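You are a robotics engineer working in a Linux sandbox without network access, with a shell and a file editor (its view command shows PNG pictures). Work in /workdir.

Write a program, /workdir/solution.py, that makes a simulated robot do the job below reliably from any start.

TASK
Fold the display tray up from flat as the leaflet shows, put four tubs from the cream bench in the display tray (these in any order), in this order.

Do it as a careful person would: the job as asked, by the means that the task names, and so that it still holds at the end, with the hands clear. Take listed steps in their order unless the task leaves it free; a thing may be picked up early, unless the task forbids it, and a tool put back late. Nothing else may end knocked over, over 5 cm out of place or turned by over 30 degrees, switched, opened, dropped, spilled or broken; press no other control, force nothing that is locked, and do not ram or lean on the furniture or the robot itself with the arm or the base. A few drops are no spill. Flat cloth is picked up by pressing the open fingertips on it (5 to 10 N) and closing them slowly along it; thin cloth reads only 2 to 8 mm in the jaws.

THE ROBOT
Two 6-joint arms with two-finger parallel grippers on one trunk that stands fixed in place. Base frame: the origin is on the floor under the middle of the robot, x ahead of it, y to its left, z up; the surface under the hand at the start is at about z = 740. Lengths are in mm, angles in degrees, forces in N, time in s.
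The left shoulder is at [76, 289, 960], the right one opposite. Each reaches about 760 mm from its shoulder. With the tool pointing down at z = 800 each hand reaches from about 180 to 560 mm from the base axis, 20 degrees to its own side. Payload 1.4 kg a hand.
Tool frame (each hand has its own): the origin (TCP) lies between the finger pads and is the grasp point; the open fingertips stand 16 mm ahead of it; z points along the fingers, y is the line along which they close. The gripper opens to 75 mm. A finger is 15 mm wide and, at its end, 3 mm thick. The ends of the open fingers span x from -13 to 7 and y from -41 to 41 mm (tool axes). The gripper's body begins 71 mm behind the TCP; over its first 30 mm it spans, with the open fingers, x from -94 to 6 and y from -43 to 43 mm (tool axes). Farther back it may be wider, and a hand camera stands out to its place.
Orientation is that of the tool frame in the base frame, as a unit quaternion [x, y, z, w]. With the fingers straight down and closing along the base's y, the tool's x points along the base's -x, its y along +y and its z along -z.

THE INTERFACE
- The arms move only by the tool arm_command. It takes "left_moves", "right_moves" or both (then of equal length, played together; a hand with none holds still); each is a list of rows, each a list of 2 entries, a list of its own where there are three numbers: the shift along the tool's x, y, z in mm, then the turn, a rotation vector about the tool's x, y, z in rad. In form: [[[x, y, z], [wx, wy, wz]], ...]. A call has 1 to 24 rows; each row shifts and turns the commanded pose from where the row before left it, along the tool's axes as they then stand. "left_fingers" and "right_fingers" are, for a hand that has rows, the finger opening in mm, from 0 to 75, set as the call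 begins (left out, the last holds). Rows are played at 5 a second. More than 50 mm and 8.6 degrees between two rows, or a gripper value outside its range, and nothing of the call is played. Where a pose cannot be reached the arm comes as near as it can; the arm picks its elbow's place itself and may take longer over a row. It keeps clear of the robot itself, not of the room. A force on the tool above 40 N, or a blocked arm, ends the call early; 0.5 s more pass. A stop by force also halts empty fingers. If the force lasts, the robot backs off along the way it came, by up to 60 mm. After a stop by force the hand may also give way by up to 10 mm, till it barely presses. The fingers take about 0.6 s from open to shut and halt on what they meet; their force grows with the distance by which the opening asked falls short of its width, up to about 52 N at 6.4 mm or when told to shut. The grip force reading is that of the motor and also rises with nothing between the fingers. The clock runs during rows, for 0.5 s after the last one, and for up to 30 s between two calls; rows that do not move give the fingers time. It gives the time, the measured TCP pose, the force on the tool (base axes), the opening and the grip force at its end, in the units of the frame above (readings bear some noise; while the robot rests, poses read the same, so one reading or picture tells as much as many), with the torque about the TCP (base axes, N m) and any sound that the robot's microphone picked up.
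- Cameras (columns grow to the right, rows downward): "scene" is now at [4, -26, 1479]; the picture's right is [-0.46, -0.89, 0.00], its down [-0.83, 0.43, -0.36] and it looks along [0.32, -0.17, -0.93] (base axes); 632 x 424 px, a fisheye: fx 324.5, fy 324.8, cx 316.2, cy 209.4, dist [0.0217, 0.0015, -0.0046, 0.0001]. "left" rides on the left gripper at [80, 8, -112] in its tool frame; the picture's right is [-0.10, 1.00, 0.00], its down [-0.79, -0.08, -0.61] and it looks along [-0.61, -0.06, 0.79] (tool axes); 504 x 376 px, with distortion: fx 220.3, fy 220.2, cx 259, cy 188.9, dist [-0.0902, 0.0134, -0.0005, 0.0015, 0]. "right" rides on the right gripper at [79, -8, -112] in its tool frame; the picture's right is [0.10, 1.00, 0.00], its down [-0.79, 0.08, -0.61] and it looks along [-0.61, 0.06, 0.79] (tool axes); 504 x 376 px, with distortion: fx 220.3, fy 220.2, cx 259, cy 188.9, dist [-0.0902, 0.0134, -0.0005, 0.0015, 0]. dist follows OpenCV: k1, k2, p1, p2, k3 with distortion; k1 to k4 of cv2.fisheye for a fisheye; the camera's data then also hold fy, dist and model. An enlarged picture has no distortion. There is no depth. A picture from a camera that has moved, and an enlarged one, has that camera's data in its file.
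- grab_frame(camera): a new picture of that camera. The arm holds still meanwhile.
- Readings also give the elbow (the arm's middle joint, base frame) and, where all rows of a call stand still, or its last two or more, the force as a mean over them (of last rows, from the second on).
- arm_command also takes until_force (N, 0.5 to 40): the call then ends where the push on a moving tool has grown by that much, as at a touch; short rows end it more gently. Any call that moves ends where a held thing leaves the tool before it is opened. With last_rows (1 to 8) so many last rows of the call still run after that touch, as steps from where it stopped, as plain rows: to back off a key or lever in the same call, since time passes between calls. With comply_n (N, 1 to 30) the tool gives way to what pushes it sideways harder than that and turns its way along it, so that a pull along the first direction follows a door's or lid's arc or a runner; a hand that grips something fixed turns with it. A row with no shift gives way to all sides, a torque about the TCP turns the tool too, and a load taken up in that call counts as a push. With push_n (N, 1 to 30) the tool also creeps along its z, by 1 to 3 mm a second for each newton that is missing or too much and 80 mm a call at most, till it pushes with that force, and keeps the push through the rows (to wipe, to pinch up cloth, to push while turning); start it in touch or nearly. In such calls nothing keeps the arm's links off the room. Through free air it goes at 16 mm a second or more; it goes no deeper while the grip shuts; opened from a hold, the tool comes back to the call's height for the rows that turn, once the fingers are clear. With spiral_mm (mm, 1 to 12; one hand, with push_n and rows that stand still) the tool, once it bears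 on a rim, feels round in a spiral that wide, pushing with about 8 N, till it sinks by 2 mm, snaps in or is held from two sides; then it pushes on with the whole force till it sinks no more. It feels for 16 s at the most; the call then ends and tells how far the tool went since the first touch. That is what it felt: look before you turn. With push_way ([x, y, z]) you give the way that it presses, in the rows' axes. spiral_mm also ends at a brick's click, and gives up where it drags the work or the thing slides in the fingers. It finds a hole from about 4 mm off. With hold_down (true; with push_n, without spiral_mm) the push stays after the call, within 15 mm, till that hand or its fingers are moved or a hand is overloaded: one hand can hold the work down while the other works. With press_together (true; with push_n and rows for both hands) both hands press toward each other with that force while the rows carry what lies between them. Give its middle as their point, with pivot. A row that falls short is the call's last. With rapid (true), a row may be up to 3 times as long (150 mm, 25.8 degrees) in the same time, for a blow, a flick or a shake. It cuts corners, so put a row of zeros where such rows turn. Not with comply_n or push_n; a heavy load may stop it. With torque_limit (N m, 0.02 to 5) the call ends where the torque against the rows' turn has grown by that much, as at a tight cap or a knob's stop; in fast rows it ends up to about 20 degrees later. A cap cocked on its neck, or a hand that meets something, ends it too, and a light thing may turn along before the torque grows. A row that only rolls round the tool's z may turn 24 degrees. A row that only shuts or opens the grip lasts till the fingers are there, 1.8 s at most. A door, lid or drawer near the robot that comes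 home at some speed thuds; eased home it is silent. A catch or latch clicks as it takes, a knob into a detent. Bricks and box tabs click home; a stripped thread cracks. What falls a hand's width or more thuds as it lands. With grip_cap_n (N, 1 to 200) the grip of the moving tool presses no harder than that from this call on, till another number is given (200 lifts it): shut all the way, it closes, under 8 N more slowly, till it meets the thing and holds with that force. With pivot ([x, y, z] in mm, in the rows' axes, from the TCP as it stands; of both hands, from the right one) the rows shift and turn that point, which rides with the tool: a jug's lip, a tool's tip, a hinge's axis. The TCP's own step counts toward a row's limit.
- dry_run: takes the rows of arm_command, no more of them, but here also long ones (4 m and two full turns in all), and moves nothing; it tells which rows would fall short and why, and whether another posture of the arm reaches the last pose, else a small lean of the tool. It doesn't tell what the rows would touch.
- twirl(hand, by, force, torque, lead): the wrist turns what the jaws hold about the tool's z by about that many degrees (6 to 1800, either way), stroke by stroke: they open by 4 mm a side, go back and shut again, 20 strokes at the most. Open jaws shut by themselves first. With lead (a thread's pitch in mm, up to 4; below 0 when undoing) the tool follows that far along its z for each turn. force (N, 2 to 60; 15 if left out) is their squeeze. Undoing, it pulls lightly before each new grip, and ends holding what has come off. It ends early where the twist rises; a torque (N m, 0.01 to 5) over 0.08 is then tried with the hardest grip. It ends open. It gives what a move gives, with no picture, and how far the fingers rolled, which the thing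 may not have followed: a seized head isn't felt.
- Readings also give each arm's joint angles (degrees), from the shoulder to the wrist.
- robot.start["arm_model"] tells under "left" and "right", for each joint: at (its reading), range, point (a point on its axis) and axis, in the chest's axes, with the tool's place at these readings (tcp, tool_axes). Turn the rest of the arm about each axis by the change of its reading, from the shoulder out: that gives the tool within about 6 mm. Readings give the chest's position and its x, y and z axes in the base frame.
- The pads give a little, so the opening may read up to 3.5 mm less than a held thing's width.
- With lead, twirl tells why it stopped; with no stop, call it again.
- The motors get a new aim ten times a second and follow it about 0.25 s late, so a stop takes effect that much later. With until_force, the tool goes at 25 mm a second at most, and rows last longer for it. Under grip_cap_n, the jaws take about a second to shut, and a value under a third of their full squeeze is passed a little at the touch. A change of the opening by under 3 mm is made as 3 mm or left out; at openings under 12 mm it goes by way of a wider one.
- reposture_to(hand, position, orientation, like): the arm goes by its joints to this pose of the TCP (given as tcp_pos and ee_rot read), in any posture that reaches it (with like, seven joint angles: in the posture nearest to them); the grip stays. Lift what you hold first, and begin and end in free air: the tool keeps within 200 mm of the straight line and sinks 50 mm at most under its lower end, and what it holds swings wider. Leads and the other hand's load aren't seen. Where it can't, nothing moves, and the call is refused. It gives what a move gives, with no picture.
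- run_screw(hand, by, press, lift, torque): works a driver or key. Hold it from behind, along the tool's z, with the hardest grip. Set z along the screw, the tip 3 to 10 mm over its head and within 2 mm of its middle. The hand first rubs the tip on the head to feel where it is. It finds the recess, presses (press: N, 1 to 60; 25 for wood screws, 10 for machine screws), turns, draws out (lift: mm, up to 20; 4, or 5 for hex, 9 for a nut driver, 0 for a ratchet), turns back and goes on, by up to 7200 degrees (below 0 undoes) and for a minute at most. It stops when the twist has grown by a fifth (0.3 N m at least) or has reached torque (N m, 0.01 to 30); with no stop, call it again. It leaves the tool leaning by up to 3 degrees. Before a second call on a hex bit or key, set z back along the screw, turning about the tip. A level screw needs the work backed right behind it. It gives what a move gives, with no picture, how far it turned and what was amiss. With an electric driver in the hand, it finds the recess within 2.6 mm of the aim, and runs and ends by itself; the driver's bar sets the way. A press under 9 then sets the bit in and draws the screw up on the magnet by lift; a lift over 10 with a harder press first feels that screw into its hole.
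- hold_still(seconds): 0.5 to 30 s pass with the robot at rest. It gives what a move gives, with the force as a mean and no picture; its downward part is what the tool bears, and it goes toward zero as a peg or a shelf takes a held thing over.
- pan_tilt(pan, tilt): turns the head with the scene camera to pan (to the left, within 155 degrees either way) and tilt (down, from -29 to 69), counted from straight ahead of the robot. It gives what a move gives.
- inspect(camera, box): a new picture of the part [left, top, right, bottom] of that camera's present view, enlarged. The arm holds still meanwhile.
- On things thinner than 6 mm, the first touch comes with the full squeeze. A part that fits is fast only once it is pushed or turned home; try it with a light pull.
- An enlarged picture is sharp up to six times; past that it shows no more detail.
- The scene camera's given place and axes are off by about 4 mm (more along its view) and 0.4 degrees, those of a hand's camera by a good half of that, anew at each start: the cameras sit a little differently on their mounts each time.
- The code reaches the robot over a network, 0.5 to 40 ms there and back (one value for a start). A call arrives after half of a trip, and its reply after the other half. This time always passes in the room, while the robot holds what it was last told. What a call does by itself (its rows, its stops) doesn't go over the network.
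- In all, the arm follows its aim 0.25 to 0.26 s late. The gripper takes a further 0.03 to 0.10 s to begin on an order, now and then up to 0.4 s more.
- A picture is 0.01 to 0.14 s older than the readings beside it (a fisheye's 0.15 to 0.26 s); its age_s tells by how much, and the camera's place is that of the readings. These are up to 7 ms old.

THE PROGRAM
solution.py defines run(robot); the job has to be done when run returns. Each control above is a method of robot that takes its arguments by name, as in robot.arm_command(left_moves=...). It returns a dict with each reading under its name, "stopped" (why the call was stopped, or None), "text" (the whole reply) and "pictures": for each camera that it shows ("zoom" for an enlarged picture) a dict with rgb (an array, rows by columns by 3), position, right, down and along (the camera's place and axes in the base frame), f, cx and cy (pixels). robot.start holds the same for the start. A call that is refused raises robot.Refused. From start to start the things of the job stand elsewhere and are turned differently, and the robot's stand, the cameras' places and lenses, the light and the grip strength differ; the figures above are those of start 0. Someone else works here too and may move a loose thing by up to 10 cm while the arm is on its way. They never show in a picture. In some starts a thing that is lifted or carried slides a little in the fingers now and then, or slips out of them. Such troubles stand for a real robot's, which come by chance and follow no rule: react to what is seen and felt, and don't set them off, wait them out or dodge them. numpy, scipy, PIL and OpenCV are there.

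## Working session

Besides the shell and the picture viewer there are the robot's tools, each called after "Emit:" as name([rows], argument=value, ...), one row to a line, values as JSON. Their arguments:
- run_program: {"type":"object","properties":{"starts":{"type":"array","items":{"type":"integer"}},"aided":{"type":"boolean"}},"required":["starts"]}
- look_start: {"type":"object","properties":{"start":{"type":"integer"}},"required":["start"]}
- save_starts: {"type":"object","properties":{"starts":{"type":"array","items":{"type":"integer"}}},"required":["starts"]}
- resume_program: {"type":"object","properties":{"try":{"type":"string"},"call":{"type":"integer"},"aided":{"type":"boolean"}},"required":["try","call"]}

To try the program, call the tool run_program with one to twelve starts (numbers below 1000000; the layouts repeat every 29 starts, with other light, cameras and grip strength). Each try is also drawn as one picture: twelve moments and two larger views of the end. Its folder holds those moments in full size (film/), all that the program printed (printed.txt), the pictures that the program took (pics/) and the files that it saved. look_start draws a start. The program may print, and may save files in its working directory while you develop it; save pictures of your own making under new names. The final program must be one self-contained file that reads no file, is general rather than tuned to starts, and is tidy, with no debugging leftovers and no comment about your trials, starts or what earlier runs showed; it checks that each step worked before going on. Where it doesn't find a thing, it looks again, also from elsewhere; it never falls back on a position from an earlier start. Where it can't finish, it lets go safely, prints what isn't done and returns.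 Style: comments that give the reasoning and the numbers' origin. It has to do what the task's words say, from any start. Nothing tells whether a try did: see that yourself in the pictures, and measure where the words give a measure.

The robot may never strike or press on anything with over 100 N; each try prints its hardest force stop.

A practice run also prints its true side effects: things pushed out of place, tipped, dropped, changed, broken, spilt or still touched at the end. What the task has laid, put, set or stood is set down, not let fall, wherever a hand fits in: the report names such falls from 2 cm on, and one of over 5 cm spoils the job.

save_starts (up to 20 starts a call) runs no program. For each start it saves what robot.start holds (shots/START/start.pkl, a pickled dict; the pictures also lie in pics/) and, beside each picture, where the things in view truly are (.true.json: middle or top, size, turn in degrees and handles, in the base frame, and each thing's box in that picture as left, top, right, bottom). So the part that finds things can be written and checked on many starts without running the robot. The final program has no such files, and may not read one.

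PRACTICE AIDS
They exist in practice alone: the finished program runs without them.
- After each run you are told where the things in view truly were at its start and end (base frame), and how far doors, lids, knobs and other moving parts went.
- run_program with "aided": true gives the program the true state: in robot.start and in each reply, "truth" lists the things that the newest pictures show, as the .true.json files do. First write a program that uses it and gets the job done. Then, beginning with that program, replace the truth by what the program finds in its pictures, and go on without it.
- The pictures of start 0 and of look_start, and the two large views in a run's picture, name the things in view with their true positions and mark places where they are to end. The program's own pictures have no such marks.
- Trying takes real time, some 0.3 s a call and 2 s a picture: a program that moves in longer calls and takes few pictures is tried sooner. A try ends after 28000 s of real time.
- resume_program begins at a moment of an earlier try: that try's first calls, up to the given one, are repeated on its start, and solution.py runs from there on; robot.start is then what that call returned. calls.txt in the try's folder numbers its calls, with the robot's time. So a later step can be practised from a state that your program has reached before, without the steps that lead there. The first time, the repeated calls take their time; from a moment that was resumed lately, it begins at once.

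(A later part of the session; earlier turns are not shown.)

```bash
cd /workdir; cat fin/b_motion.py; sed -n '/^class Arm/,$p' fin/a_base.py
```

```text
# ---------------------------------------------------------------- moving the hands

# A true pose of the TCP, and the force that the tool is to exert at one of its points.
Aim = namedtuple("Aim", "p R force at", defaults=(None, (0, 0, TIP)))


class Hands:
    """Moves the hands through true poses, leading the soft joints by their load and friction."""

    STIFFNESS = np.array([250, 300, 220, 22, 15, 10.0])      # N m per rad of each joint's give
    FRICTION = np.radians([0.08, 0.28, 0.2, 0.6, 0.6, 0.7])  # how far each trails its aim
    ROW_MM, ROW_DEGREES = 38, 5.5  # the limits of a row, less room for that lead

    def __init__(self, robot, arms, belief):
        self.robot, self.arms, self.belief = robot, arms, belief
        self.reply = robot.start
        self.clicks = 0
        self.meant, self.sent, self.lead = {}, {}, {}
        self.adrift = set(HANDS)  # whose commanded pose is known only to within the joints' give
        for hand in HANDS:
            self.count_from(hand, self.reading(hand))

    def count_from(self, hand, pose):
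        """Rows are relative, so the commanded pose has to be tracked here."""
        self.meant[hand] = self.sent[hand] = pose
        self.lead[hand] = np.zeros(6)

    def reading(self, hand):
        return (np.array(self.reply[hand + "_tcp_pos"], float),
                Rotation.from_quat(self.reply[hand + "_ee_rot"]).as_matrix())

    def pose(self, hand):
        return self.belief.true_pose(hand, *self.reading(hand))

    def opening(self, hand):
        return self.reply[hand + "_gripper_width"]

    def command_for(self, hand, aim):
        """The joints are springs: to push, the command lies beyond the pose by their give."""
        arm = self.arms[hand]
        p, R = self.belief.reading_for(hand, aim.p, aim.R)
        q = arm.solve(p, R)
        if aim.force is None or q is None:
            return p, R
        torque = arm.jacobian(q).T @ np.r_[aim.force, np.cross(R @ aim.at, aim.force)] / 1000
        return arm.pose(q + torque / self.STIFFNESS)

    def reaches(self, hand, aims, spare=2):
        return all(self.arms[hand].slack(*self.command_for(hand, aim)) > spare for aim in aims)

    def nimble(self, hand, aim):
        """With its elbow bent by less than 44 degrees, the arm trails its aim by up to 20 mm."""
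        q = self.arms[hand].solve(*self.command_for(hand, aim))
        return q is not None and q[2] > np.radians(44)

    def row(self, hand, pose):
        arm = self.arms[hand]
        before, after = arm.solve(*self.meant[hand]), arm.solve(*pose)
        self.meant[hand] = pose
        if before is not None and after is not None:
            self.lead[hand] = np.clip(self.lead[hand] + 2 * (after - before),
                                      -self.FRICTION, self.FRICTION)
            pose = arm.pose(after + self.lead[hand])
        (p, R), self.sent[hand] = self.sent[hand], pose
        return [(R.T @ (pose[0] - p)).tolist(), rotvec(R.T @ pose[1]).tolist()]

    def play(self, paths, fingers=None, **options):
        """Plays one commanded pose a row; a hand whose path has ended waits for the other."""
        options.update({hand + "_fingers": opening for hand, opening in (fingers or {}).items()})
        length = max(map(len, paths.values()))
        for first in range(0, length, 24):
            before = dict(self.meant), dict(self.sent), dict(self.lead)
            rows = {hand + "_moves": [self.row(hand, path[min(i, len(path) - 1)])
                                      for i in range(first, min(first + 24, length))]
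                    for hand, path in paths.items()}
            try:
                self.reply = self.robot.arm_command(**rows, **options)
            except self.robot.Refused as refusal:
                self.meant, self.sent, self.lead = before
                raise Interrupted(f"refused: {refusal}") from None
            self.clicks += self.reply["text"].count("click")
            if self.reply["stopped"] or "out of reach" in self.reply["text"]:
                # A stop sets the commanded pose of either hand, moving or not, to where it is.
                for hand in HANDS:
                    self.count_from(hand, self.reading(hand))
                self.adrift = set(HANDS)
                reason = self.reply["stopped"] or "a pose is out of reach"
                if "left the tool" in reason:
                    raise Slipped(reason)
                raise (Touched if "force" in reason else Interrupted)(reason)

    def move(self, aims, step=30, **options):
        """Straight lines through each hand's aims, at most step mm a row."""
        paths = {}
        for hand, stops in aims.items():
            paths[hand] = path = []
            p, R = self.meant[hand]
            for aim in [stops] if isinstance(stops, Aim) else stops:
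                p1, R1 = self.command_for(hand, aim)
                count = 1 + int(max(norm(p1 - p) / step, degrees_between(R, R1) / self.ROW_DEGREES))
                path += [(p + (p1 - p) * u, R @ rot(rotvec(R.T @ R1) * u))
                         for u in np.arange(1, count + 1) / count]
                p, R = p1, R1
        self.play(paths, **options)

    def swing(self, aims, **options):
        """Through free air in joint space, where no limit can lie between two reachable poses."""
        paths = {}
        for hand, aim in aims.items():
            arm = self.arms[hand]
            if not self.reaches(hand, [aim], 0):
                raise Interrupted(f"the {hand} hand cannot get to {aim.p.round()}")
            if hand in self.adrift:
                self.settle(hand)
            q0, q1 = arm.solve(*self.meant[hand]), arm.solve(*self.command_for(hand, aim))
            if q0 is None:
                q0 = np.radians(self.reply[hand + "_joint angles"])[Arm.JOINTS]
            tenths = [arm.pose(q) for q in np.linspace(q0, q1, 11)]
            pace = max(max(norm(a[0] - b[0]) / self.ROW_MM, degrees_between(a[1], b[1]) / self.ROW_DEGREES)
                       for a, b in zip(tenths, tenths[1:]))
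            paths[hand] = [arm.pose(q) for q in np.linspace(q0, q1, int(10 * pace) + 2)[1:]]
        self.play(paths, **options)

    def grip(self, hand, opening, force=200, rows=1):
        self.play({hand: [self.meant[hand]] * rows}, {hand: opening}, grip_cap_n=force)

    def shut(self, hand):
        """Makes one blunt tip of the two fingers."""
        self.grip(hand, 0)
        if self.opening(hand) > 1:
            raise Interrupted("something is caught between the fingers")

    def settle(self, hand):
        """Sends the hand, in free air, to where it is: the commanded pose is then known exactly."""
        p, R = self.reading(hand)
        with suppress(self.robot.Refused):
            self.reply = self.robot.reposture_to(
                hand=hand, position=p.tolist(), orientation=Rotation.from_matrix(R).as_quat().tolist(),
                like=list(self.reply[hand + "_joint angles"]))
            self.count_from(hand, (p, R))
            self.adrift.remove(hand)


class Side:
    """One side of the tray: U points outward through it, V along it, and Z up from the bench."""

    def __init__(self, belief, outward, sign, stretch=0):
        self.belief, self.outward, self.sign, self.stretch = belief, np.array(outward), sign, stretch
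        self.along = np.cross(self.outward, [0, 0, 1]) * sign

    @classmethod
    def facing(cls, belief, hand):
        """The side that faces this hand, with V pointing away from the robot."""
        outward = max([(1, 0, 0), (-1, 0, 0), (0, 1, 0), (0, -1, 0)],
                      key=lambda axis: (rot_z(belief.yaw) @ axis)[1] * SIDE[hand])
        # Upright, a hand serves a tray up to 500 mm from its turret. Each degree of lean
        # toward the robot adds 3 mm to that, as the wrist is 180 mm from the fingertips.
        distance = max(norm(belief.centre - arm.turret) for arm in belief.arms.values())
        return cls(belief, outward, SIDE[hand], max(distance - 500, 0) / 3)

    @property
    def axes(self):
        return rot_z(self.belief.yaw) @ np.c_[self.outward, self.along, UP]

    def point(self, *place):
        return on_bench(self.belief.centre) + self.axes @ place

    def aim(self, place, lean, back=0, force=None, offset=0):
        """Fingertips at this place, closing along U, with the hand's camera on the -V side.

        The hand leans outward by lean and toward -V by back. The offset moves the working
        point outward from between the fingertips, onto one finger."""
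        A = self.axes @ rot_y(lean) @ rot_x(back + self.stretch)
        y, z = A[:, 0] * self.sign, -A[:, 2]
        R, at = np.c_[np.cross(y, z), y, z], np.array([0, offset * self.sign, TIP])
        return Aim(self.point(*place) - R @ at, R, None if force is None else self.axes @ force, at)

    def place_of(self, pose, offset=0):
        p, R = pose
        return self.axes.T @ (p + R @ [0, offset * self.sign, TIP] - self.point(0, 0, 0))
class Arm:
    """Kinematics of one arm: a turret, three parallel pitch joints and a two-axis wrist."""

    JOINTS = [0, 1, 3, 4, 5, 6]  # the third joint of the model is fixed
    BODY = 205.0                 # a wrist nearer than this to its turret meets the trunk

    def __init__(self, model, chest):
        self.q0 = np.radians(np.array(model["at"])[self.JOINTS])
        self.limits = np.radians(np.array(model["range"])[self.JOINTS])
        self.limits[2, 0] += np.radians(20)  # a straighter elbow has no reach in reserve
        self.points = np.array(model["point"], float)[self.JOINTS] + chest
        self.axes = np.array([unit(a) for a in np.array(model["axis"])[self.JOINTS]])
        self.p0 = np.array(model["tcp"], float) + chest
        U, _, V = np.linalg.svd(np.array(model["tool_axes"], float).T)
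        self.R0 = U @ V
        self.turret = self.points[0, :2]
        # The last two axes meet in the wrist point, which moves in the plane of the pitch joints.
        along = np.linalg.lstsq(np.c_[self.axes[4], -self.axes[5]],
                                self.points[5] - self.points[4], rcond=None)[0][0]
        wrist = self.points[4] + along * self.axes[4]
        self.wrist = self.R0.T @ (wrist - self.p0)
        radial = np.cross(self.axes[1], UP)
        self.azimuth = np.arctan2(radial[1], radial[0])
        plane = [complex((p[:2] - self.turret) @ radial[:2], p[2])
                 for p in (*self.points[1:4], wrist)]
        self.shoulder, self.links = plane[0], np.diff(plane)
        self.pointing = complex(self.R0[:, 2] @ radial, self.R0[2, 2])

    def chain(self, q):
        """The tool's pose, and a point on and the direction of each joint's axis."""
        R, t, points, axes = np.eye(3), np.zeros(3), [], []
        for axis, point, turn in zip(self.axes, self.points, q - self.q0):
            points.append(R @ point + t)
            axes.append(R @ axis)
            R = R @ rot(axis * turn)
            t = points[-1] - R @ point
        return R @ self.p0 + t, R @ self.R0, np.array(points), np.array(axes)

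    def pose(self, q):
        return self.chain(q)[:2]

    def jacobian(self, q):
        p, _, points, axes = self.chain(q)
        return np.vstack([np.cross(axes, p - points).T, axes.T])

    def gravity(self, q):
        """Torque (N m) on each joint from rough link masses; only its pattern matters."""
        p, R, points, axes = self.chain(q)
        masses = [(1, 1.4, points[1:3].mean(0)), (2, 1.0, points[2:4].mean(0)),
                  (3, 0.45, points[3:5].mean(0)), (4, 0.4, p + R @ [-44, 0, -160]),
                  (5, 0.7, p + R @ [-35, 0, -95])]
        torque = np.zeros(6)
        for link, mass, centre in masses:
            moments = np.cross(centre - points, -9.81e-3 * mass * UP)
            torque[:link + 1] += (moments * axes).sum(1)[:link + 1]
        return torque

    def solve(self, p, R):
        """Elbow-up joint angles for a pose, or None beyond the reach."""
        wrist = p + R @ self.wrist
        out = wrist[:2] - self.turret
        azimuth = np.arctan2(out[1], out[0])
        turn = complex(R[:2, 2] @ unit(out), R[2, 2]) / self.pointing
        turn /= max(abs(turn), 1e-9)
        span = complex(norm(out), wrist[2]) - self.links[2] * turn - self.shoulder
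        a, b, c = abs(self.links[0]), abs(self.links[1]), abs(span)
        if not abs(a - b) + 20 < c < a + b:
            return None
        upper = a * np.exp(1j * (np.angle(span) + np.arccos((a * a + c * c - b * b) / (2 * a * c))))
        pitch = -np.angle([upper / self.links[0], (span - upper) / self.links[1], turn])
        rest = (rot(UP * (azimuth - self.azimuth)) @ rot(self.axes[1] * pitch[2])).T @ R

        def about(axis, v, w):
            return np.arctan2(axis @ np.cross(v, w), v @ w - (axis @ v) * (axis @ w))

        fifth = about(self.axes[4], self.R0[:, 2], rest[:, 2])
        sixth = about(self.axes[5], self.R0[:, 0], rot(-self.axes[4] * fifth) @ rest[:, 0])
        q = self.q0 + [(azimuth - self.azimuth) * np.sign(self.axes[0, 2]),
                       *np.diff(pitch, prepend=0), fifth, sixth]
        middle = self.limits.mean(1)
        return middle + wrap(q - middle, 2 * np.pi)

    def slack(self, p, R):
        """Degrees left to the nearest joint limit; 3 mm to the trunk count as one degree."""
        q = self.solve(p, R)
        if q is None:
            return -99.0
        joints = np.degrees(np.minimum(q - self.limits[:, 0], self.limits[:, 1] - q)).min()
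        return min(joints, (norm((p + R @ self.wrist)[:2] - self.turret) - self.BODY) / 3)


# ---------------------------------------------------------------- pictures

# Axes (right, down, along) and place of each hand's camera in its tool frame.
MOUNT = {h: np.c_[unit([-0.1 * g, 0.995, 0]), unit([-0.786, -0.08 * g, -0.613]),
                  unit([-0.61, -0.063 * g, 0.79])] for h, g in SIDE.items()}
MOUNT_PLACE = {h: np.array([79.5, 8.0 * g, -112.0]) for h, g in SIDE.items()}


def project(pic, points):
    """Base-frame points to pixels, for pinhole, radially distorted and fisheye cameras."""
    d = np.asarray(points, float) - pic["position"]
    z = np.maximum(d @ pic["along"], 1e-3)
    x, y = d @ pic["right"] / z, d @ pic["down"] / z
    r2 = x * x + y * y
    if pic.get("model") == "fisheye":
        r = np.sqrt(r2) + 1e-12
        t = np.arctan(r)
        scale = t * np.polyval([*pic["dist"][::-1], 1], t * t) / r
        x, y = x * scale, y * scale
    elif pic.get("model") == "radial":
        k1, k2, p1, p2, k3 = pic["dist"]
        scale = 1 + r2 * (k1 + r2 * (k2 + r2 * k3))
        x, y = (x * scale + 2 * p1 * x * y + p2 * (r2 + 2 * x * x),
                y * scale + p1 * (r2 + 2 * y * y) + 2 * p2 * x * y)
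    return np.stack([x * pic["f"] + pic["cx"], y * pic.get("fy", pic["f"]) + pic["cy"]], -1)


def in_view(pic, points):
    """Within 60 degrees of the camera's axis, where its lens model holds."""
    d = points - pic["position"]
    return d @ pic["along"] > 0.5 * norm(d)


def sample(image, pixels, outside=0.0, order=1):
< truncated lines 308-552 >
...ch(state[:2]))}
    for name, angle in zip(HINGES, state[3:]):
        panel = PANELS[name]
        R, t = frames[panel.parent]
        M = rot(np.multiply(panel.axis, angle))
        frames[name] = (R @ M, R @ (panel.pivot - M @ panel.pivot) + t)
    return frames


def panel_edges(state):
    """For each panel, its outline on the lower face and on the upper face, and the direction."""
    edges = []
    for name, (R, t) in panel_frames(state).items():
        points, tangents = SAMPLES[name]
        lower = points @ R.T + t
        edges.append(np.array([lower, lower + CARD * R[:, 2], tangents @ R.T]))
    return edges


def panel_bodies(state):
    return [np.vstack(edge[:2]) for edge in panel_edges(state)]


def normals(pic, points, tangents):
    """Unit normals of the outline in the picture, and the pixels per mm along it."""
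    d = project(pic, points + tangents) - project(pic, points)
    scale = norm(d) + 1e-9
    return np.c_[d[:, 1], -d[:, 0]] / scale[:, None], scale


def silhouette(pic, state):
    """The outline samples on the tray's silhouette: face, index, pixel and outward normal."""
    mask = np.zeros(pic["rgb"].shape[:2], "u1")
    for body in panel_bodies(state):
        body = body[in_view(pic, body)]
        if len(body) > 2:
            fill_hull(mask, project(pic, body))
    lower, upper, tangents = np.concatenate(panel_edges(state), axis=1)
    a, b = project(pic, lower), project(pic, upper)
    across, scale = normals(pic, lower, tangents)
    usable = in_view(pic, lower) & (scale > 0.25 * pic["f"] / norm(lower - pic["position"]))
    parts = []
    for normal in (across, -across):
        face = (((b - a) * normal).sum(1) > 0).astype(int)
        pixels = np.where(face[:, None], b, a)
        free = [sample(mask, pixels + k * normal, 1, order=0) == 0 for k in (2, 5)]
        keep = np.flatnonzero(usable & free[0] & free[1])
        parts.append((face[keep], keep, pixels[keep], normal[keep]))
    return [np.concatenate(pair) for pair in zip(*parts)]


def find_edges(red, teal, pixels, normal, reach, beyond):
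    """Along each normal, the steepest rise in red that has teal before it and none beyond.

    The print and the cut edges also rise in red, but the teal goes on behind them."""
    steps = np.arange(-reach, reach + 0.01, 0.5)

    def along(image, offsets):
        line = np.add.outer(steps, offsets)
        return sample(image, pixels[:, None, None] + line[..., None] * normal[:, None, None], np.nan)

    r, t = along(red, [-4, -1, 1, 4]), along(teal, [-4, *np.linspace(4, max(beyond, 4), 5)])
    rise = np.nan_to_num(r[..., 2] - r[..., 1])
    valid = (t[..., 0] > 0.07) & ~(t[..., 1:] > 0.04).any(-1) & (r[..., 3] > r[..., 0] + 25)
    score = np.where(valid, rise, 0) * (1 - 0.5 * np.abs(steps) / reach)
    i, j = np.arange(len(pixels)), score.argmax(1).clip(1, len(steps) - 2)
    a, b, c = rise[i, j - 1], rise[i, j], rise[i, j + 1]
    peak = steps[j] + 0.5 * np.clip(0.5 * (a - c) / np.minimum(a - 2 * b + c, -1e-6), -1, 1)
    return pixels + normal * peak[:, None], score[i, j] > 10


def cut_edge_fit(pic, teal, state, name):
    """How well the tan top edge of a wall or an ear shows where this state puts it (0 to 1)."""
    points, tangents = SAMPLES[name]
    top = np.abs(points[:, 1]) > 113
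    top &= np.abs(points[:, 0]) > 100 if name[0] == "ear" else np.abs(points[:, 0]) < 80
    R, t = panel_frames(state)[name]
    points = (points[top] + UP * CARD / 2) @ R.T + t
    step = normals(pic, points, tangents[top] @ R.T)[0]
    step *= (pic["f"] / norm(points - pic["position"]))[:, None]
    pixels = project(pic, points)
    on, beside = ([sample(teal, pixels + mm * step, 0.05) for mm in offsets]
                  for offsets in ((-1, 0, 1), (-4.5, 4.5)))
    return np.mean((np.min(on, 0) < 0.06) & (np.max(beside, 0) > 0.09))


def find_fingertips(pic, expected):
    """Pixels of the two dark fingertips, which point up the picture, or None."""
    grey = cv2.GaussianBlur(pic["rgb"][..., 1].astype("f4"), (0, 0), 0.8)
    mm = pic["f"] / 150  # the tips are 150 mm from the camera
    tips = []
    for u, v in expected:
        x0, y0 = max(int(u - 9 * mm), 0), max(int(v - 9 * mm), 0)
        patch = grey[y0:int(v + 14 * mm), x0:int(u + 9 * mm)]
        ground = np.percentile(patch[:int(3 * mm)], 20)
        finger = np.percentile(patch[-int(4 * mm):], 15)
        if ground < finger + 35:
            return None
        # The slits in the card are as dark as a finger, but only 1 mm wide.
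        dark = cv2.morphologyEx((patch < (ground + finger) / 2).astype("u1"), cv2.MORPH_OPEN, disc(int(mm)))
        count, labels, stats, _ = cv2.connectedComponentsWithStats(dark)
        if count < 2:
            return None
        rows, columns = np.nonzero(labels == 1 + stats[1:, cv2.CC_STAT_AREA].argmax())
        if rows.min() < 2:
            return None
        tips.append([x0 + columns[rows < rows.min() + 1.5 * mm].mean(), y0 + rows.min() - 0.5])
    return np.array(tips)


class Belief:
    """One Kalman filter over the errors of the arms and cameras and the state of the tray.

    The hands truly lie several degrees off their readings, which is over 10 mm at the
    fingertips, and a 3 mm edge has to be met. So each arm has, in this order: six joint
    offsets, six joint sags per N m, its base's error and its camera's error."""

    ARM = {"left": np.arange(0, 24), "right": np.arange(24, 48)}
    SCENE, TRAY = np.arange(48, 54), np.arange(54, 69)
    PLAY = np.arange(69, 75)  # what the model leaves out: new for each picture
    SIZE = 75

    def __init__(self, arms):
        self.arms = arms
        rad = np.radians
        arm = np.r_[rad([1, 2, 2, 2.5, 1, 2.5]), rad([0.01, 0.15, 0.15, 0.5, 0.5, 0.3]),
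                    2, 2, 2, rad([0.4] * 3), 1.5, 1.5, 3, rad([0.25] * 3)]
        spread = np.r_[arm, arm, 3, 3, 5, rad([0.4] * 3), 50, 50, 0.3, [1e-4] * 12, [1] * 6]
        self.x, self.P = np.zeros(self.SIZE), np.diag(spread ** 2)
        self.rise = dict.fromkeys(HANDS, 0.0)  # of the fingertips over where the pictures put them

    @property
    def tray(self):
        return self.x[self.TRAY]

    @property
    def centre(self):
        return self.tray[:2]

    @property
    def yaw(self):
        return np.degrees(self.tray[2])

    def hinge(self, *name):
        return np.degrees(self.tray[3 + HINGES.index(name)])

    def reset(self, index, value, spread):
        self.P[index, :] = self.P[:, index] = 0
        self.P[index, index] = np.square(spread)
        self.x[index] = value

    def set_pose(self, centre, yaw, spread):
        """Forgets the tray's pose; a spread in mm stands for 0.4 degrees per mm as well."""
        self.reset(self.TRAY[:3], [*centre, np.radians(yaw)], [spread, spread, spread * 0.007])

    def set_hinge(self, name, degrees, spread=3):
        self.reset(self.TRAY[3 + HINGES.index(name)], np.radians(degrees), np.radians(spread))

    def hand_map(self, hand, p, R):
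        """The matrix that turns the state into the hand's error (shift, turn) at this reading."""
        arm, A = self.arms[hand], np.zeros((6, self.SIZE))
        q = arm.solve(p, R)
        if q is not None:
            J = arm.jacobian(q)
            A[:, self.ARM[hand][:18]] = np.c_[J, J * arm.gravity(q), carried_to(p - arm.points[0])]
        return A

    def true_pose(self, hand, p, R):
        error = self.hand_map(hand, p, R) @ self.x
        return p + error[:3] + UP * self.rise[hand], rot(error[3:]) @ R

    def reading_for(self, hand, p, R):
        """What the hand has to read in order to be truly at this pose."""
        reading = (p, R)
        for _ in range(2):
            error = self.hand_map(hand, *reading) @ self.x
            reading = (p - error[:3] - UP * self.rise[hand], rot(-error[3:]) @ R)
        return reading

    def feel_height(self, hand, believed, known):
        """The pictures leave the fingertips' height 2 mm in doubt, and a touch only 1 mm."""
        self.rise[hand] += 0.7 * np.clip(known - believed, -5, 5)

    def camera_map(self, pic, hand=None, reading=None):
        """The matrix that turns the state into the error of the scene camera or a hand's."""
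        if hand is None:
            return np.eye(self.SIZE)[self.SCENE]
        self.reset(self.PLAY, 0, np.r_[[0.6] * 3, np.radians([0.25] * 3)])
        A = self.hand_map(hand, *reading)
        A[:, self.PLAY] = np.eye(6)
        A = carried_to(pic["position"] - reading[0]) @ A
        A[:, self.ARM[hand][18:]] = np.kron(np.eye(2), reading[1] @ MOUNT[hand])
        return A

    def corrected(self, pic, hand=None, reading=None):
        return displaced(pic, self.camera_map(pic, hand, reading) @ self.x)

    def see_fingertips(self, pic, hand, reading, opening):
        """Ties the hand's camera to its own fingertips (at x = 6 in the tool's frame)."""
        p, R = reading
        tips = np.array([p + R @ [6, g * (opening / 2 + 1.2), TIP] for g in (1, -1)])
        index, axes = self.ARM[hand][18:], np.kron(np.eye(2), R @ MOUNT[hand])

        def pixels(error):
            return project(displaced(pic, axes @ error), tips).ravel()

        expected = pixels(self.x[index])
        seen = find_fingertips(pic, expected.reshape(2, 2))
        if seen is None:
            return False
        J = np.zeros((4, self.SIZE))
        J[:, index] = np.array([pixels(self.x[index] + d) - expected
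                                for d in np.eye(6) * 1e-4]).T / 1e-4
        firmness = np.linalg.inv(J @ self.P @ J.T + np.eye(4) * (0.12 * pic["f"] / 150) ** 2)
        miss = seen.ravel() - expected
        if miss @ firmness @ miss > 25:  # five standard deviations: that is not a fingertip
            return False
        gain = self.P @ J.T @ firmness
        self.x = self.x + gain @ miss
        self.P = self.P - gain @ J @ self.P
        return True

    def see_tray(self, pic, hand=None, reading=None, least=0.35):
        """Fits the silhouette, coarse to fine. A fit is refused if less than the least share of
        the outline was found, or if it lies more than nine standard deviations off."""
        M = np.vstack([self.camera_map(pic, hand, reading), np.eye(self.SIZE)[self.TRAY]])
        prior, C = M @ self.x, M @ self.P @ M.T
        firmness, z = np.linalg.inv(C), prior
        red = cv2.GaussianBlur(pic["rgb"][..., 0].astype("f4"), (0, 0), 0.6)
        teal = tealness(pic["rgb"])
        mm = pic["f"] / (220 if hand else 900)  # pixels per mm at the usual distance
        for reach in (24, 24, 12, 6, 3, 3) if hand else (16, 12, 6, 3, 3):
            face, index, pixels, normal = silhouette(displaced(pic, z[:6]), z[6:])
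            if len(index) < 20:
                return False
            edge, found = find_edges(red, teal, pixels, normal, max(reach * mm, 3), min(reach, 12) * mm)

            def misfit(z):
                points = np.concatenate(panel_edges(z[6:]), axis=1)[face, index]
                return ((project(displaced(pic, z[:6]), points) - edge) * normal).sum(1)[found]

            r = misfit(z)
            J = np.zeros((len(r), len(z)))
            for j in np.flatnonzero(np.diag(C) > 4e-8):
                J[:, j] = (misfit(z + np.eye(len(z))[j] * 1e-4) - r) / 1e-4
            scale, dz = max(reach / 6, 0.6) * mm, np.zeros(len(z))
            for _ in range(5):
                # Cauchy weights shed what the hands hide; three neighbours count as one sample.
                weight = 1 / (3 * (scale ** 2 + (r + J @ dz) ** 2))
                H = (J.T * weight) @ J
                dz = -np.linalg.solve(H + firmness, (J.T * weight) @ r + firmness @ (z - prior))
            z, r = z + dz, r + J @ dz
        found, surprise = (np.abs(r) < 1.5 * mm).sum() / len(index), (z - prior) @ firmness @ (z - prior)
        if found < least or surprise > 80:
            return False
        gain = self.P @ M.T @ firmness
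        self.x = self.x + gain @ (z - prior)
        P = self.P - gain @ (C - np.linalg.inv(H + firmness)) @ gain.T
        self.P = (P + P.T) / 2
        return True

    def search_tray(self, view):
        """Slides the tray's shape over the whole top view at every yaw, and takes the best."""
        evidence = np.where(view.teal, 1, -1).astype("f4")
        pad = 60  # cells: half the blank's diagonal and the walls' parallax
        evidence = cv2.copyMakeBorder(evidence, *[pad] * 4, cv2.BORDER_CONSTANT, value=-1)
        best = (0, None, None)
        middle = view.places.mean((0, 1))
        column, row = np.round(view.cells(middle)).astype(int)
        for yaw in self.yaw + np.arange(-90, 90, 4):
            mask = view.cover(panel_bodies(np.r_[middle, np.radians(yaw), self.tray[3:]]))
            shape = np.pad(mask, pad)[row:row + 2 * pad + 1, column:column + 2 * pad + 1]
            fit = cv2.matchTemplate(evidence, shape.astype("f4"), cv2.TM_CCORR) / shape.sum()
            if fit.max() > best[0]:
                best = (fit.max(), view.places[np.unravel_index(fit.argmax(), fit.shape)], yaw)
        if best[1] is not None:
            self.set_pose(best[1], best[2], 12)
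        return best[1] is not None

    def classify(self, view, part):
        """Tells by the teal that it shows whether a long wall or an end is up, and else how it lies."""
        kind, sign = part
        if kind == "wall":
            names = [part, ("ear", sign, -1), ("ear", sign, 1)]
            shapes = [(84, *(self.hinge(*ear) for ear in names[1:])), (55, -37, -37),
                      *((angle, 0, 0) for angle in range(0, 61, 15))]
        else:
            names = [part, ("top", sign), ("inner", sign)]
            shapes = [(90, 90, 90), (48, 50, 60), (48, 50, 15), *((angle, 3, 3) for angle in range(0, 61, 10))]
        evidence, scores = np.where(view.teal, 1, -1), []
        for shape in shapes:
            state = self.tray
            state[[3 + HINGES.index(name) for name in names]] = np.radians(shape)
            scores.append((evidence * view.cover(panel_bodies(state))).sum())
        # A half rolled end covers 350 cells more than a shut one, but may be seen edge-on with
        # only half of them teal. So a shut end must leave three quarters of them bare.
        scores[0] -= 175 * (kind == "outer")
        best = int(np.argmax(scores))
        for name, angle in zip(names, shapes[best]):
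            self.set_hinge(name, angle, spread=6 if best else 2)

    def measure_hinge(self, pic, name, angles):
        """Takes for a wall or an ear the angle at which its top edge shows best."""
        teal, state, fits = tealness(pic["rgb"]), self.tray, []
        for angle in angles:
            state[3 + HINGES.index(name)] = np.radians(angle)
            fits.append(cut_edge_fit(pic, teal, state, name))
        fits = np.array(fits)
        if fits.max() < 0.5:
            return False
        best = (np.abs(angles - angles[fits.argmax()]) < 10) & (fits > fits.max() - 0.15)
        self.set_hinge(name, angles[best].mean(), 2)
        return True
```

```bash
cd /workdir; awk '/^\[?STEP|STEP/{p=1} p' runs/082_start30023/log.txt | sed -n '1,10p' | cut -c1-300; grep -n "STEP" runs/082_start30023/log.txt | cut -c1-260 | head -30
```

```text
STEP 7 t 6 real 13 calibrate site None
   see right True q 0.81 m 5 [368.1 -31.7] 81.2  | T 
   see right True q 0.80 m 5 [366.6 -30.9] 81.0  | T 
   see right True q 0.84 m 4 [363.7 -33.6] 80.8  | T 
   see right True q 0.90 m 1 [363.2 -33.8] 80.8  | T 
   see left True q 0.85 m 8 [361.7 -32.3] 81.0  | T 
   see left True q 0.83 m 5 [360.7 -31.7] 81.1  | T 
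   see left True q 0.87 m 4 [359.7 -30. ] 81.2  | T 
   see left True q 0.94 m 3 [358.8 -29.6] 81.4  | T 
   see scene True q 1.00 m 1 [359.1 -29.7] 81.4  | T 
5:STEP 7 t 6 real 13 calibrate site None
16:STEP 38 t 45 real 72 stand_aside [ 282.1 -277.9] site [430.  75.]
27:STEP 50 t 61 real 94 stand_aside [401.  277.8] site [430.  75.]
36:STEP 59 t 76 real 113 stand_aside [291.7 283.1] site [430.  75.]
54:STEP 76 t 100 real 155 stand_aside [330.4 327.9] site [430.  75.]
69:STEP 91 t 119 real 185 drag [430.  75.] -81.39894085910032 site [430.  75.]
90:STEP 103 t 136 real 213 drag [430.  75.] -42.92769735015741 site [430.  75.]
111:STEP 115 t 153 real 240 drag [430.  75.] -10.508527204031168 site [430.  75.]
128:STEP 125 t 169 real 261 fold_side right site [430.  75.]
169:STEP 169 t 244 real 362 fold_side left site [430.  75.]
210:STEP 213 t 321 real 553 swivel [430.  75.] 88.79816410718865 site [430.  75.]
220:STEP 224 t 341 real 594 fold_end right site [430.  75.]
286:STEP 283 t 422 real 763 fold_end left site [430.  75.]
344:STEP 335 t 493 real 916 stand_in_tray site [430.  75.]
356:STEP 349 t 516 real 964 stand_in_tray site [430.  75.]
375:STEP 368 t 549 real 1022 stand_in_tray site [430.  75.]
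396:STEP 388 t 578 real 1085 stand_in_tray site [430.  75.]
415:STEP 407 t 612 real 1145 stand_in_tray site [430.  75.]
434:STEP 426 t 645 real 1207 stand_in_tray site [430.  75.]
459:STEP 449 t 680 real 1273 stand_in_tray site [430.  75.]
478:STEP 468 t 713 real 1320 stand_in_tray site [430.  75.]
503:STEP 491 t 749 real 1363 stand_in_tray site [430.  75.]
525:STEP 512 t 783 real 1398 stand_in_tray site [430.  75.]
544:STEP 531 t 816 real 1437 stand_in_tray site [430.  75.]
563:STEP 550 t 850 real 1474 stand_in_tray site [430.  75.]
582:STEP 569 t 883 real 1534 stand_in_tray site [430.  75.]
601:STEP 588 t 916 real 1588 stand_in_tray site [430.  75.]
623:STEP 609 t 950 real 1638 stand_in_tray site [430.  75.]
```

View /workdir/runs/082_start30023/film.png

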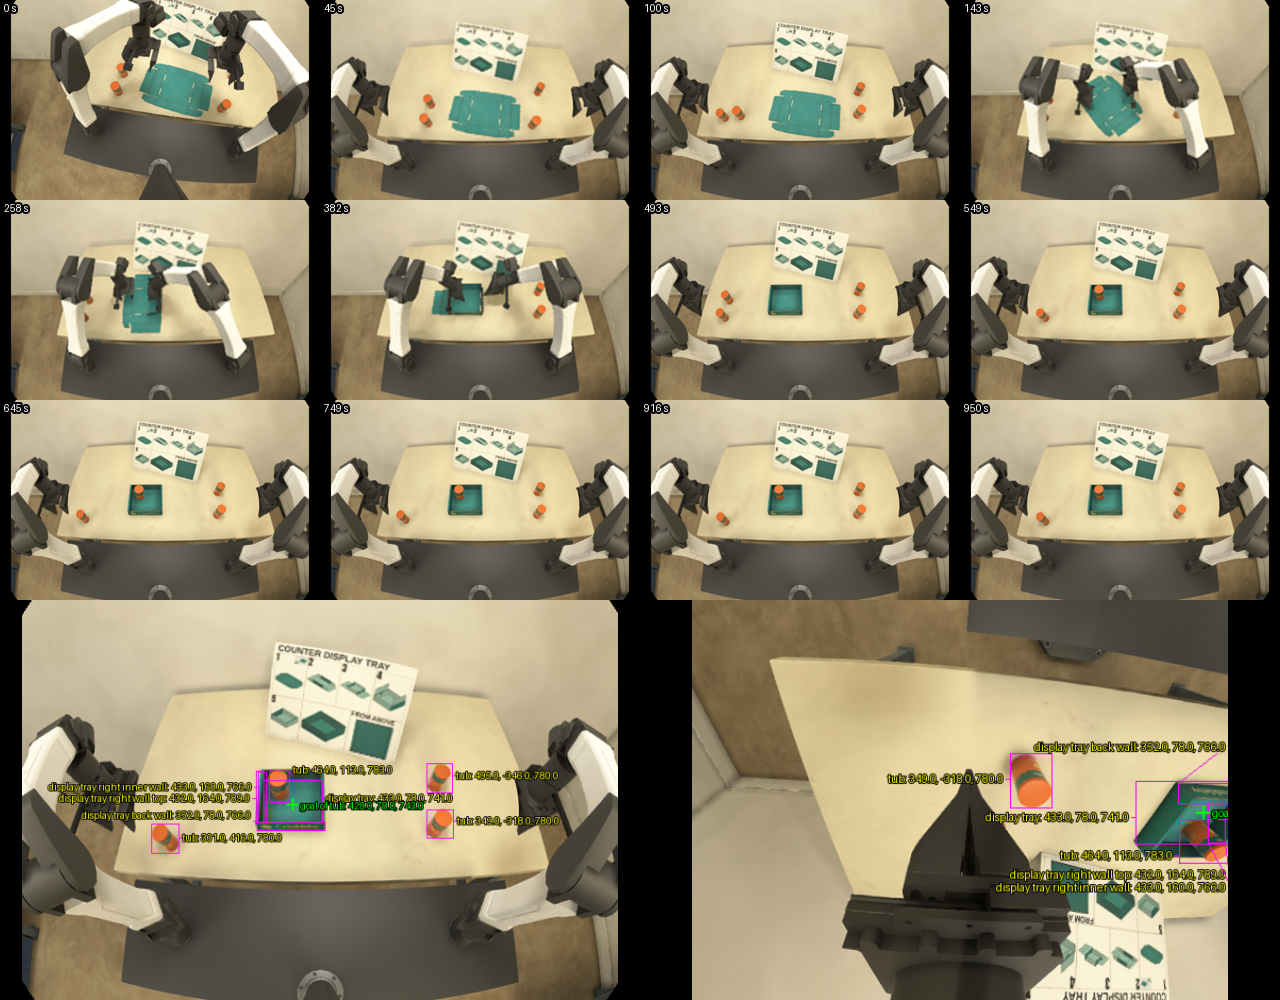

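```bash
cd /workdir; sed -n '27,68p;356,415p' runs/082_start30023/log.txt | cut -c1-420
```

```text
STEP 50 t 61 real 94 stand_aside [401.  277.8] site [430.  75.]
  51    63 approach    l [310.3  -7.3 122.7] L [0 0] e [-0.2 -2.5  3.8] F [ 0 -5  0] w 75.0 0.0
   tubs left [401.  277.8] -> [398.2 283. ] | T  
  54    68 pick        l [315.5  -9.8  50.6] L [0 0] e [ 0.4 -1.4  0.7] F [ 0 -1  2] w 75.0 0.0
  55    72 pick        l [315.6  -9.2  49.4] L [0 0] e [ 0.4 -0.8 -0.5] F [0 1 1] w 0.0 0.0
PRINT stand_aside was interrupted: the fingers missed the tub
  56    74 back_off    l [316.1  -8.2 119. ] L [0 0] e [0.6 1.  0. ] F [ 0  2 -2] w 0.0 0.0
   see scene True q 1.00 m 0 [359.2 -29.7] 81.4  | T 
   found [ 342.7 -316.3] [ 488.2 -343.7] [291.7 283.1] [330.  327.7] filled 0 | T  
STEP 59 t 76 real 113 stand_aside [291.7 283.1] site [430.  75.]
  60    79 approach    l [ 299.5 -115.8  118.3] L [ 0 -1] e [ 0.3 -2.1 -0.9] F [0 0 2] w 74.7 0.0
   tubs left [291.7 283.1] -> [322.6 330.6] [283.5 284.9] | T  
  63    83 pick        l [ 299.5 -124.1   49.9] L [0 0] e [-0.2 -2.1 -0.1] F [-1  0  2] w 74.7 0.1
  64    85 pick        l [ 300.2 -122.9   49. ] L [0 0] e [ 0.5 -0.9 -1. ] F [ 0 -1  0] w 45.0 19.3
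  65    88 transfer    l [ 448.7 -118.9  160.2] L [0 0] e [ 1.6 -1.1  0.2] F [-2 -2 -1] w 44.4 15.8
!! put_down stopped in row 8 (left hand): the force on the tool changed by as much as was asked; the commanded pose now lies on the row's line, as far along as the tool got []
  66    93 put_down    l [ 448.4 -120.9   55.8] L [ 0 -1] e [0. 0. 0.] F [-2 -4  1] w 44.4 15.8
   SNAP 0 !!put_down 
!! put_down stopped in row 1 (left hand): the force on the tool changed by as much as was asked; the commanded pose now lies on the row's line, as far along as the tool got []
  68    94 put_down    l [ 448.  -120.5   55.6] L [ 0 -1] e [0. 0. 0.] F [-3 -3  1] w 44.4 16.1
   SNAP 1 !!put_down 
  70    96 put_down    l [ 449.2 -120.1   55.4] L [ 0 -1] e [ 1.3  0.3 -0.2] F [-1 -1  1] w 59.4 0.0
  71    97 put_down    l [ 448.5 -116.5  118.6] L [0 0] e [ 1.3  1.1 -0.2] F [3 3 0] w 59.4 0.0
reposture right [0. 0. 0.] None
reposture left [ 0.1  0.2 -0.3] None
   see scene True q 1.00 m 0 [359.3 -29.8] 81.4  | T 
   found [330.4 327.9] [ 342.8 -316.4] [314.7 423.2] [ 488.3 -343.8] filled 0 | T  
STEP 76 t 100 real 155 stand_aside [330.4 327.9] site [430.  75.]
  77   102 approach    l [349.6 -84.  117.6] L [0 0] e [ 0.4 -1.9 -1.5] F [0 0 2] w 74.4 0.0
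   tubs left [330.4 327.9] -> [310.5 430.2] [324.6 333.8] | T  
  80   106 pick        l [353.9 -89.3  49.4] L [0 0] e [-0.3 -0.6 -0.7] F [-1  1  2] w 74.4 0.1
  81   109 pick        l [353.8 -88.   48.3] L [0 0] e [-0.4  0.6 -1.7] F [-1 -4  0] w 46.8 17.3
  82   112 transfer    l [462.6  -9.2  68.7] L [0 0] e [-1.4 -0.9  0.3] F [0 0 0] w 46.8 17.4
!! put_down stopped in row 2 (left hand): the force on the tool changed by as much as was asked; the commanded pose now lies on the row's line, as far along as the tool got []
  83   114 put_down    l [463.5  -9.1  51.7] L [0 0] e [0. 0. 0.] F [0 1 4] w 46.8 17.4
   SNAP 2 !!put_down 
  85   115 put_down    l [463.9  -7.6  51.7] L [0 0] e [0.3 1.5 0. ] F [-2 -5  2] w 59.7 0.0
  86   116 put_down    l [464.1  -6.9 117. ] L [0 0] e [ 0.   1.3 -1.9] F [ 0  1 -2] w 59.7 0.1
reposture right [0.  0.1 0. ] None
reposture left [ 0.2 -0.1 -0.9] None
   see scene True q 1.00 m 0 [359.3 -29.7] 81.4  | T 
   found [426.6 420.5] [ 342.8 -316.3] [314.7 423.2] [ 488.3 -343.8] filled 0 | T  
STEP 349 t 516 real 964 stand_in_tray site [430.  75.]
 350   518 approach    l [ 345.  -106.8  117. ] L [ 0 -1] e [-1.9 -1.5 -2.2] F [ 0 -3  0] w 74.7 0.1
   tubs left [314.8 423.1] -> [312.1 429.5] | T  
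 353   522 pick        l [ 352.7 -105.6   48.4] L [0 0] e [-0.7  2.2 -1.6] F [-1  0  1] w 74.7 0.1
 354   524 pick        l [ 353.4 -105.5   47.6] L [0 0] e [ 0.1  2.3 -2.4] F [-1 -2  1] w 44.1 16.4
!! transfer a pose is out of reach ['left hand out of reach, approached as far as the arm can: row 12 (row 12: joint 4 at its end (1 is at the shoulder); short by 7.0 mm and 3.0 degrees)']
 356   533 transfer    l [-39.1  55.8 156.7] L [3 5] e [0. 0. 0.] F [ 6 -6 -4] w 44.1 16.8
   SNAP 3 !!transfer 
 358   533 take_back   l [-39.5  56.7 156.3] L [2 5] e [-0.4  0.8 -1.7] F [ 6 -7 -4] w 44.1 16.6
reposture left [-0.8  1.6 -2.8] None
 360   539 take_back   l [ 353.6 -106.1  157.4] L [0 0] e [-0.4 -0.3 -0.6] F [2 3 0] w 44.1 16.3
 361   544 put_down    l [ 353.3 -107.1   47.1] L [0 0] e [-0.3 -0.8  1.2] F [ 0 -2  7] w 44.1 16.5
 362   545 put_down    l [ 353.5 -105.1   45.3] L [0 0] e [-0.2  1.1 -0.5] F [ 1 -1  1] w 60.0 0.0
 363   546 put_down    l [ 354.6 -103.5  117.6] L [0 1] e [ 0.7  2.1 -1.2] F [-1  1 -3] w 60.0 0.0
PRINT stand_in_tray was interrupted: a pose is out of reach
reposture right [0.2 0.2 0. ] None
   see scene True q 0.76 m 1 [424.4  77.7] -89.3 [87 82 85 88 83 89 90 90 90 89 90 90] | T 
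   found [ 342.6 -316.9] [314.4 420.8] [ 487.9 -344.2] filled 0 | T  
   stray 0 [453.8 111.5] [ 342.6 -316.9] [314.4 420.8] [ 487.9 -344.2]
STEP 368 t 549 real 1022 stand_in_tray site [430.  75.]
 369   551 approach    l [ 342.  -108.6  119. ] L [1 0] e [-2.3 -2.8 -0.2] F [ 0 -2  1] w 75.0 0.0
   tubs left [314.4 420.8] -> [311.8 426.8] | T  
 372   555 pick        l [ 348.9 -107.8   49.3] L [0 0] e [-1.5  0.5 -0.7] F [0 0 2] w 75.0 0.1
 373   558 pick        l [ 348.6 -106.9   48. ] L [0 0] e [-1.9  1.4 -2. ] F [0 0 3] w 43.8 16.7
!! transfer a pose is out of reach ['left hand out of reach, approached as far as the arm can: row 12 (row 12: joint 4 at its end (1 is at the shoulder); short by 6.0 mm and 2.0 degrees)']
 375   566 transfer    l [-39.   56.2 157.4] L [3 5] e [0. 0. 0.] F [ 6 -7 -4] w 43.8 17.4
   SNAP 4 !!transfer 
 377   566 take_back   l [-35.8  51.8 151.9] L [2 4] e [ 2.9 -4.2 -6.6] F [-4  5 -3] w 43.8 17.9
reposture left [ 3.5 -1.4  1.9] None
 379   572 take_back   l [ 351.8 -109.4  157.3] L [0 0] e [ 1.1 -1.5 -0.7] F [2 4 0] w 43.8 17.0
!! put_down stopped in row 2 (left hand): the held thing left the tool; the commanded pose is now the measured one ['stopped in row 2 (left hand): the held thing left the tool; the commanded pose is now the measured one']
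 380   574 put_down    l [ 350.6 -108.6  136.7] L [0 0] e [0. 0. 0.] F [1 1 2] w 21.0 0.0
   SNAP 5 !!put_down 
PRINT stand_in_tray was interrupted: stopped in row 2 (left hand): the held thing left the tool; the commanded pose is now the measured one
 382   575 back_off    l [ 350.8 -108.9  136.8] L [0 0] e [ 0.1 -0.3  0.1] F [1 0 1] w 60.0 0.0
reposture right [0. 0. 0.] None
reposture left [0. 0. 0.] None
   see scene True q 0.77 m 1 [424.3  77.7] -89.3 [87 82 85 88 83 89 90 90 90 89 90 90] | T 
   found [ 342.5 -316.8] [312.4 420.1] [ 487.9 -344.2] filled 0 | T  
   stray 0 [453.7 111.5] [ 342.5 -316.8] [312.4 420.1] [ 487.9 -344.2]
STEP 388 t 578 real 1085 stand_in_tray site [430.  75.]
 389   580 approach    l [ 342.5 -109.7  118.6] L [0 0] e [-1.1 -2.  -0.5] F [ 0 -1  1] w 75.0 0.1
   tubs left [312.4 420.1] -> [310.1 426.2] | T  
 392   584 pick        l [ 348.6 -110.    50. ] L [0 0] e [-1.2 -0.2  0. ] F [-1 -1  2] w 75.0 0.1
 393   587 pick        l [ 348.4 -109.3   48.5] L [0 0] e [-1.5  0.5 -1.4] F [0 0 4] w 43.5 17.7 heard: crack, crack
!! transfer a pose is out of reach ['left hand out of reach, approached as far as the arm can: row 12 (row 12: joint 4 at its end (1 is at the shoulder); short by 7.0 mm and 3.0 degrees)']
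 395   595 transfer    l [-35.1  52.7 156.3] L [2 4] e [0. 0. 0.] F [ 7 -7 -4] w 43.5 17.6
   SNAP 6 !!transfer 
 397   596 take_back   l [-32.9  51.5 155.5] L [2 4] e [ 2.1 -1.2 -2.7] F [-1  0 -2] w 43.5 17.9
reposture left [ 1.4 -0.9 -1.8] None
 399   602 take_back   l [ 351.1 -110.2  156.8] L [0 0] e [ 1.3 -0.2 -1.2] F [ 2  5 -1] w 43.5 17.8
 400   607 put_down    l [ 348.2 -113.1   47.9] L [0 0] e [-1.2 -2.5  0.8] F [ 1 -1 10] w 43.5 17.5
 401   608 put_down    l [ 348.5 -110.9   44.8] L [0 0] e [-1.  -0.3 -2.1] F [ 1 -1  2] w 59.7 0.0
 402   609 put_down    l [ 350.5 -108.   119.8] L [0 1] e [0.6 1.9 1. ] F [ 0  1 -2] w 59.7 0.0
PRINT stand_in_tray was interrupted: a pose is out of reach
reposture right [0.3 0.2 0. ] None
   see scene True q 0.77 m 1 [424.3  77.7] -89.3 [87 82 85 88 83 89 90 90 90 89 90 90] | T 
   found [ 342.5 -316.9] [309.6 418. ] [ 487.9 -344.2] filled 0 | T  
   stray 0 [454.  111.6] [ 342.5 -316.9] [309.6 418. ] [ 487.9 -344.2]
STEP 407 t 612 real 1145 stand_in_tray site [430.  75.]
```

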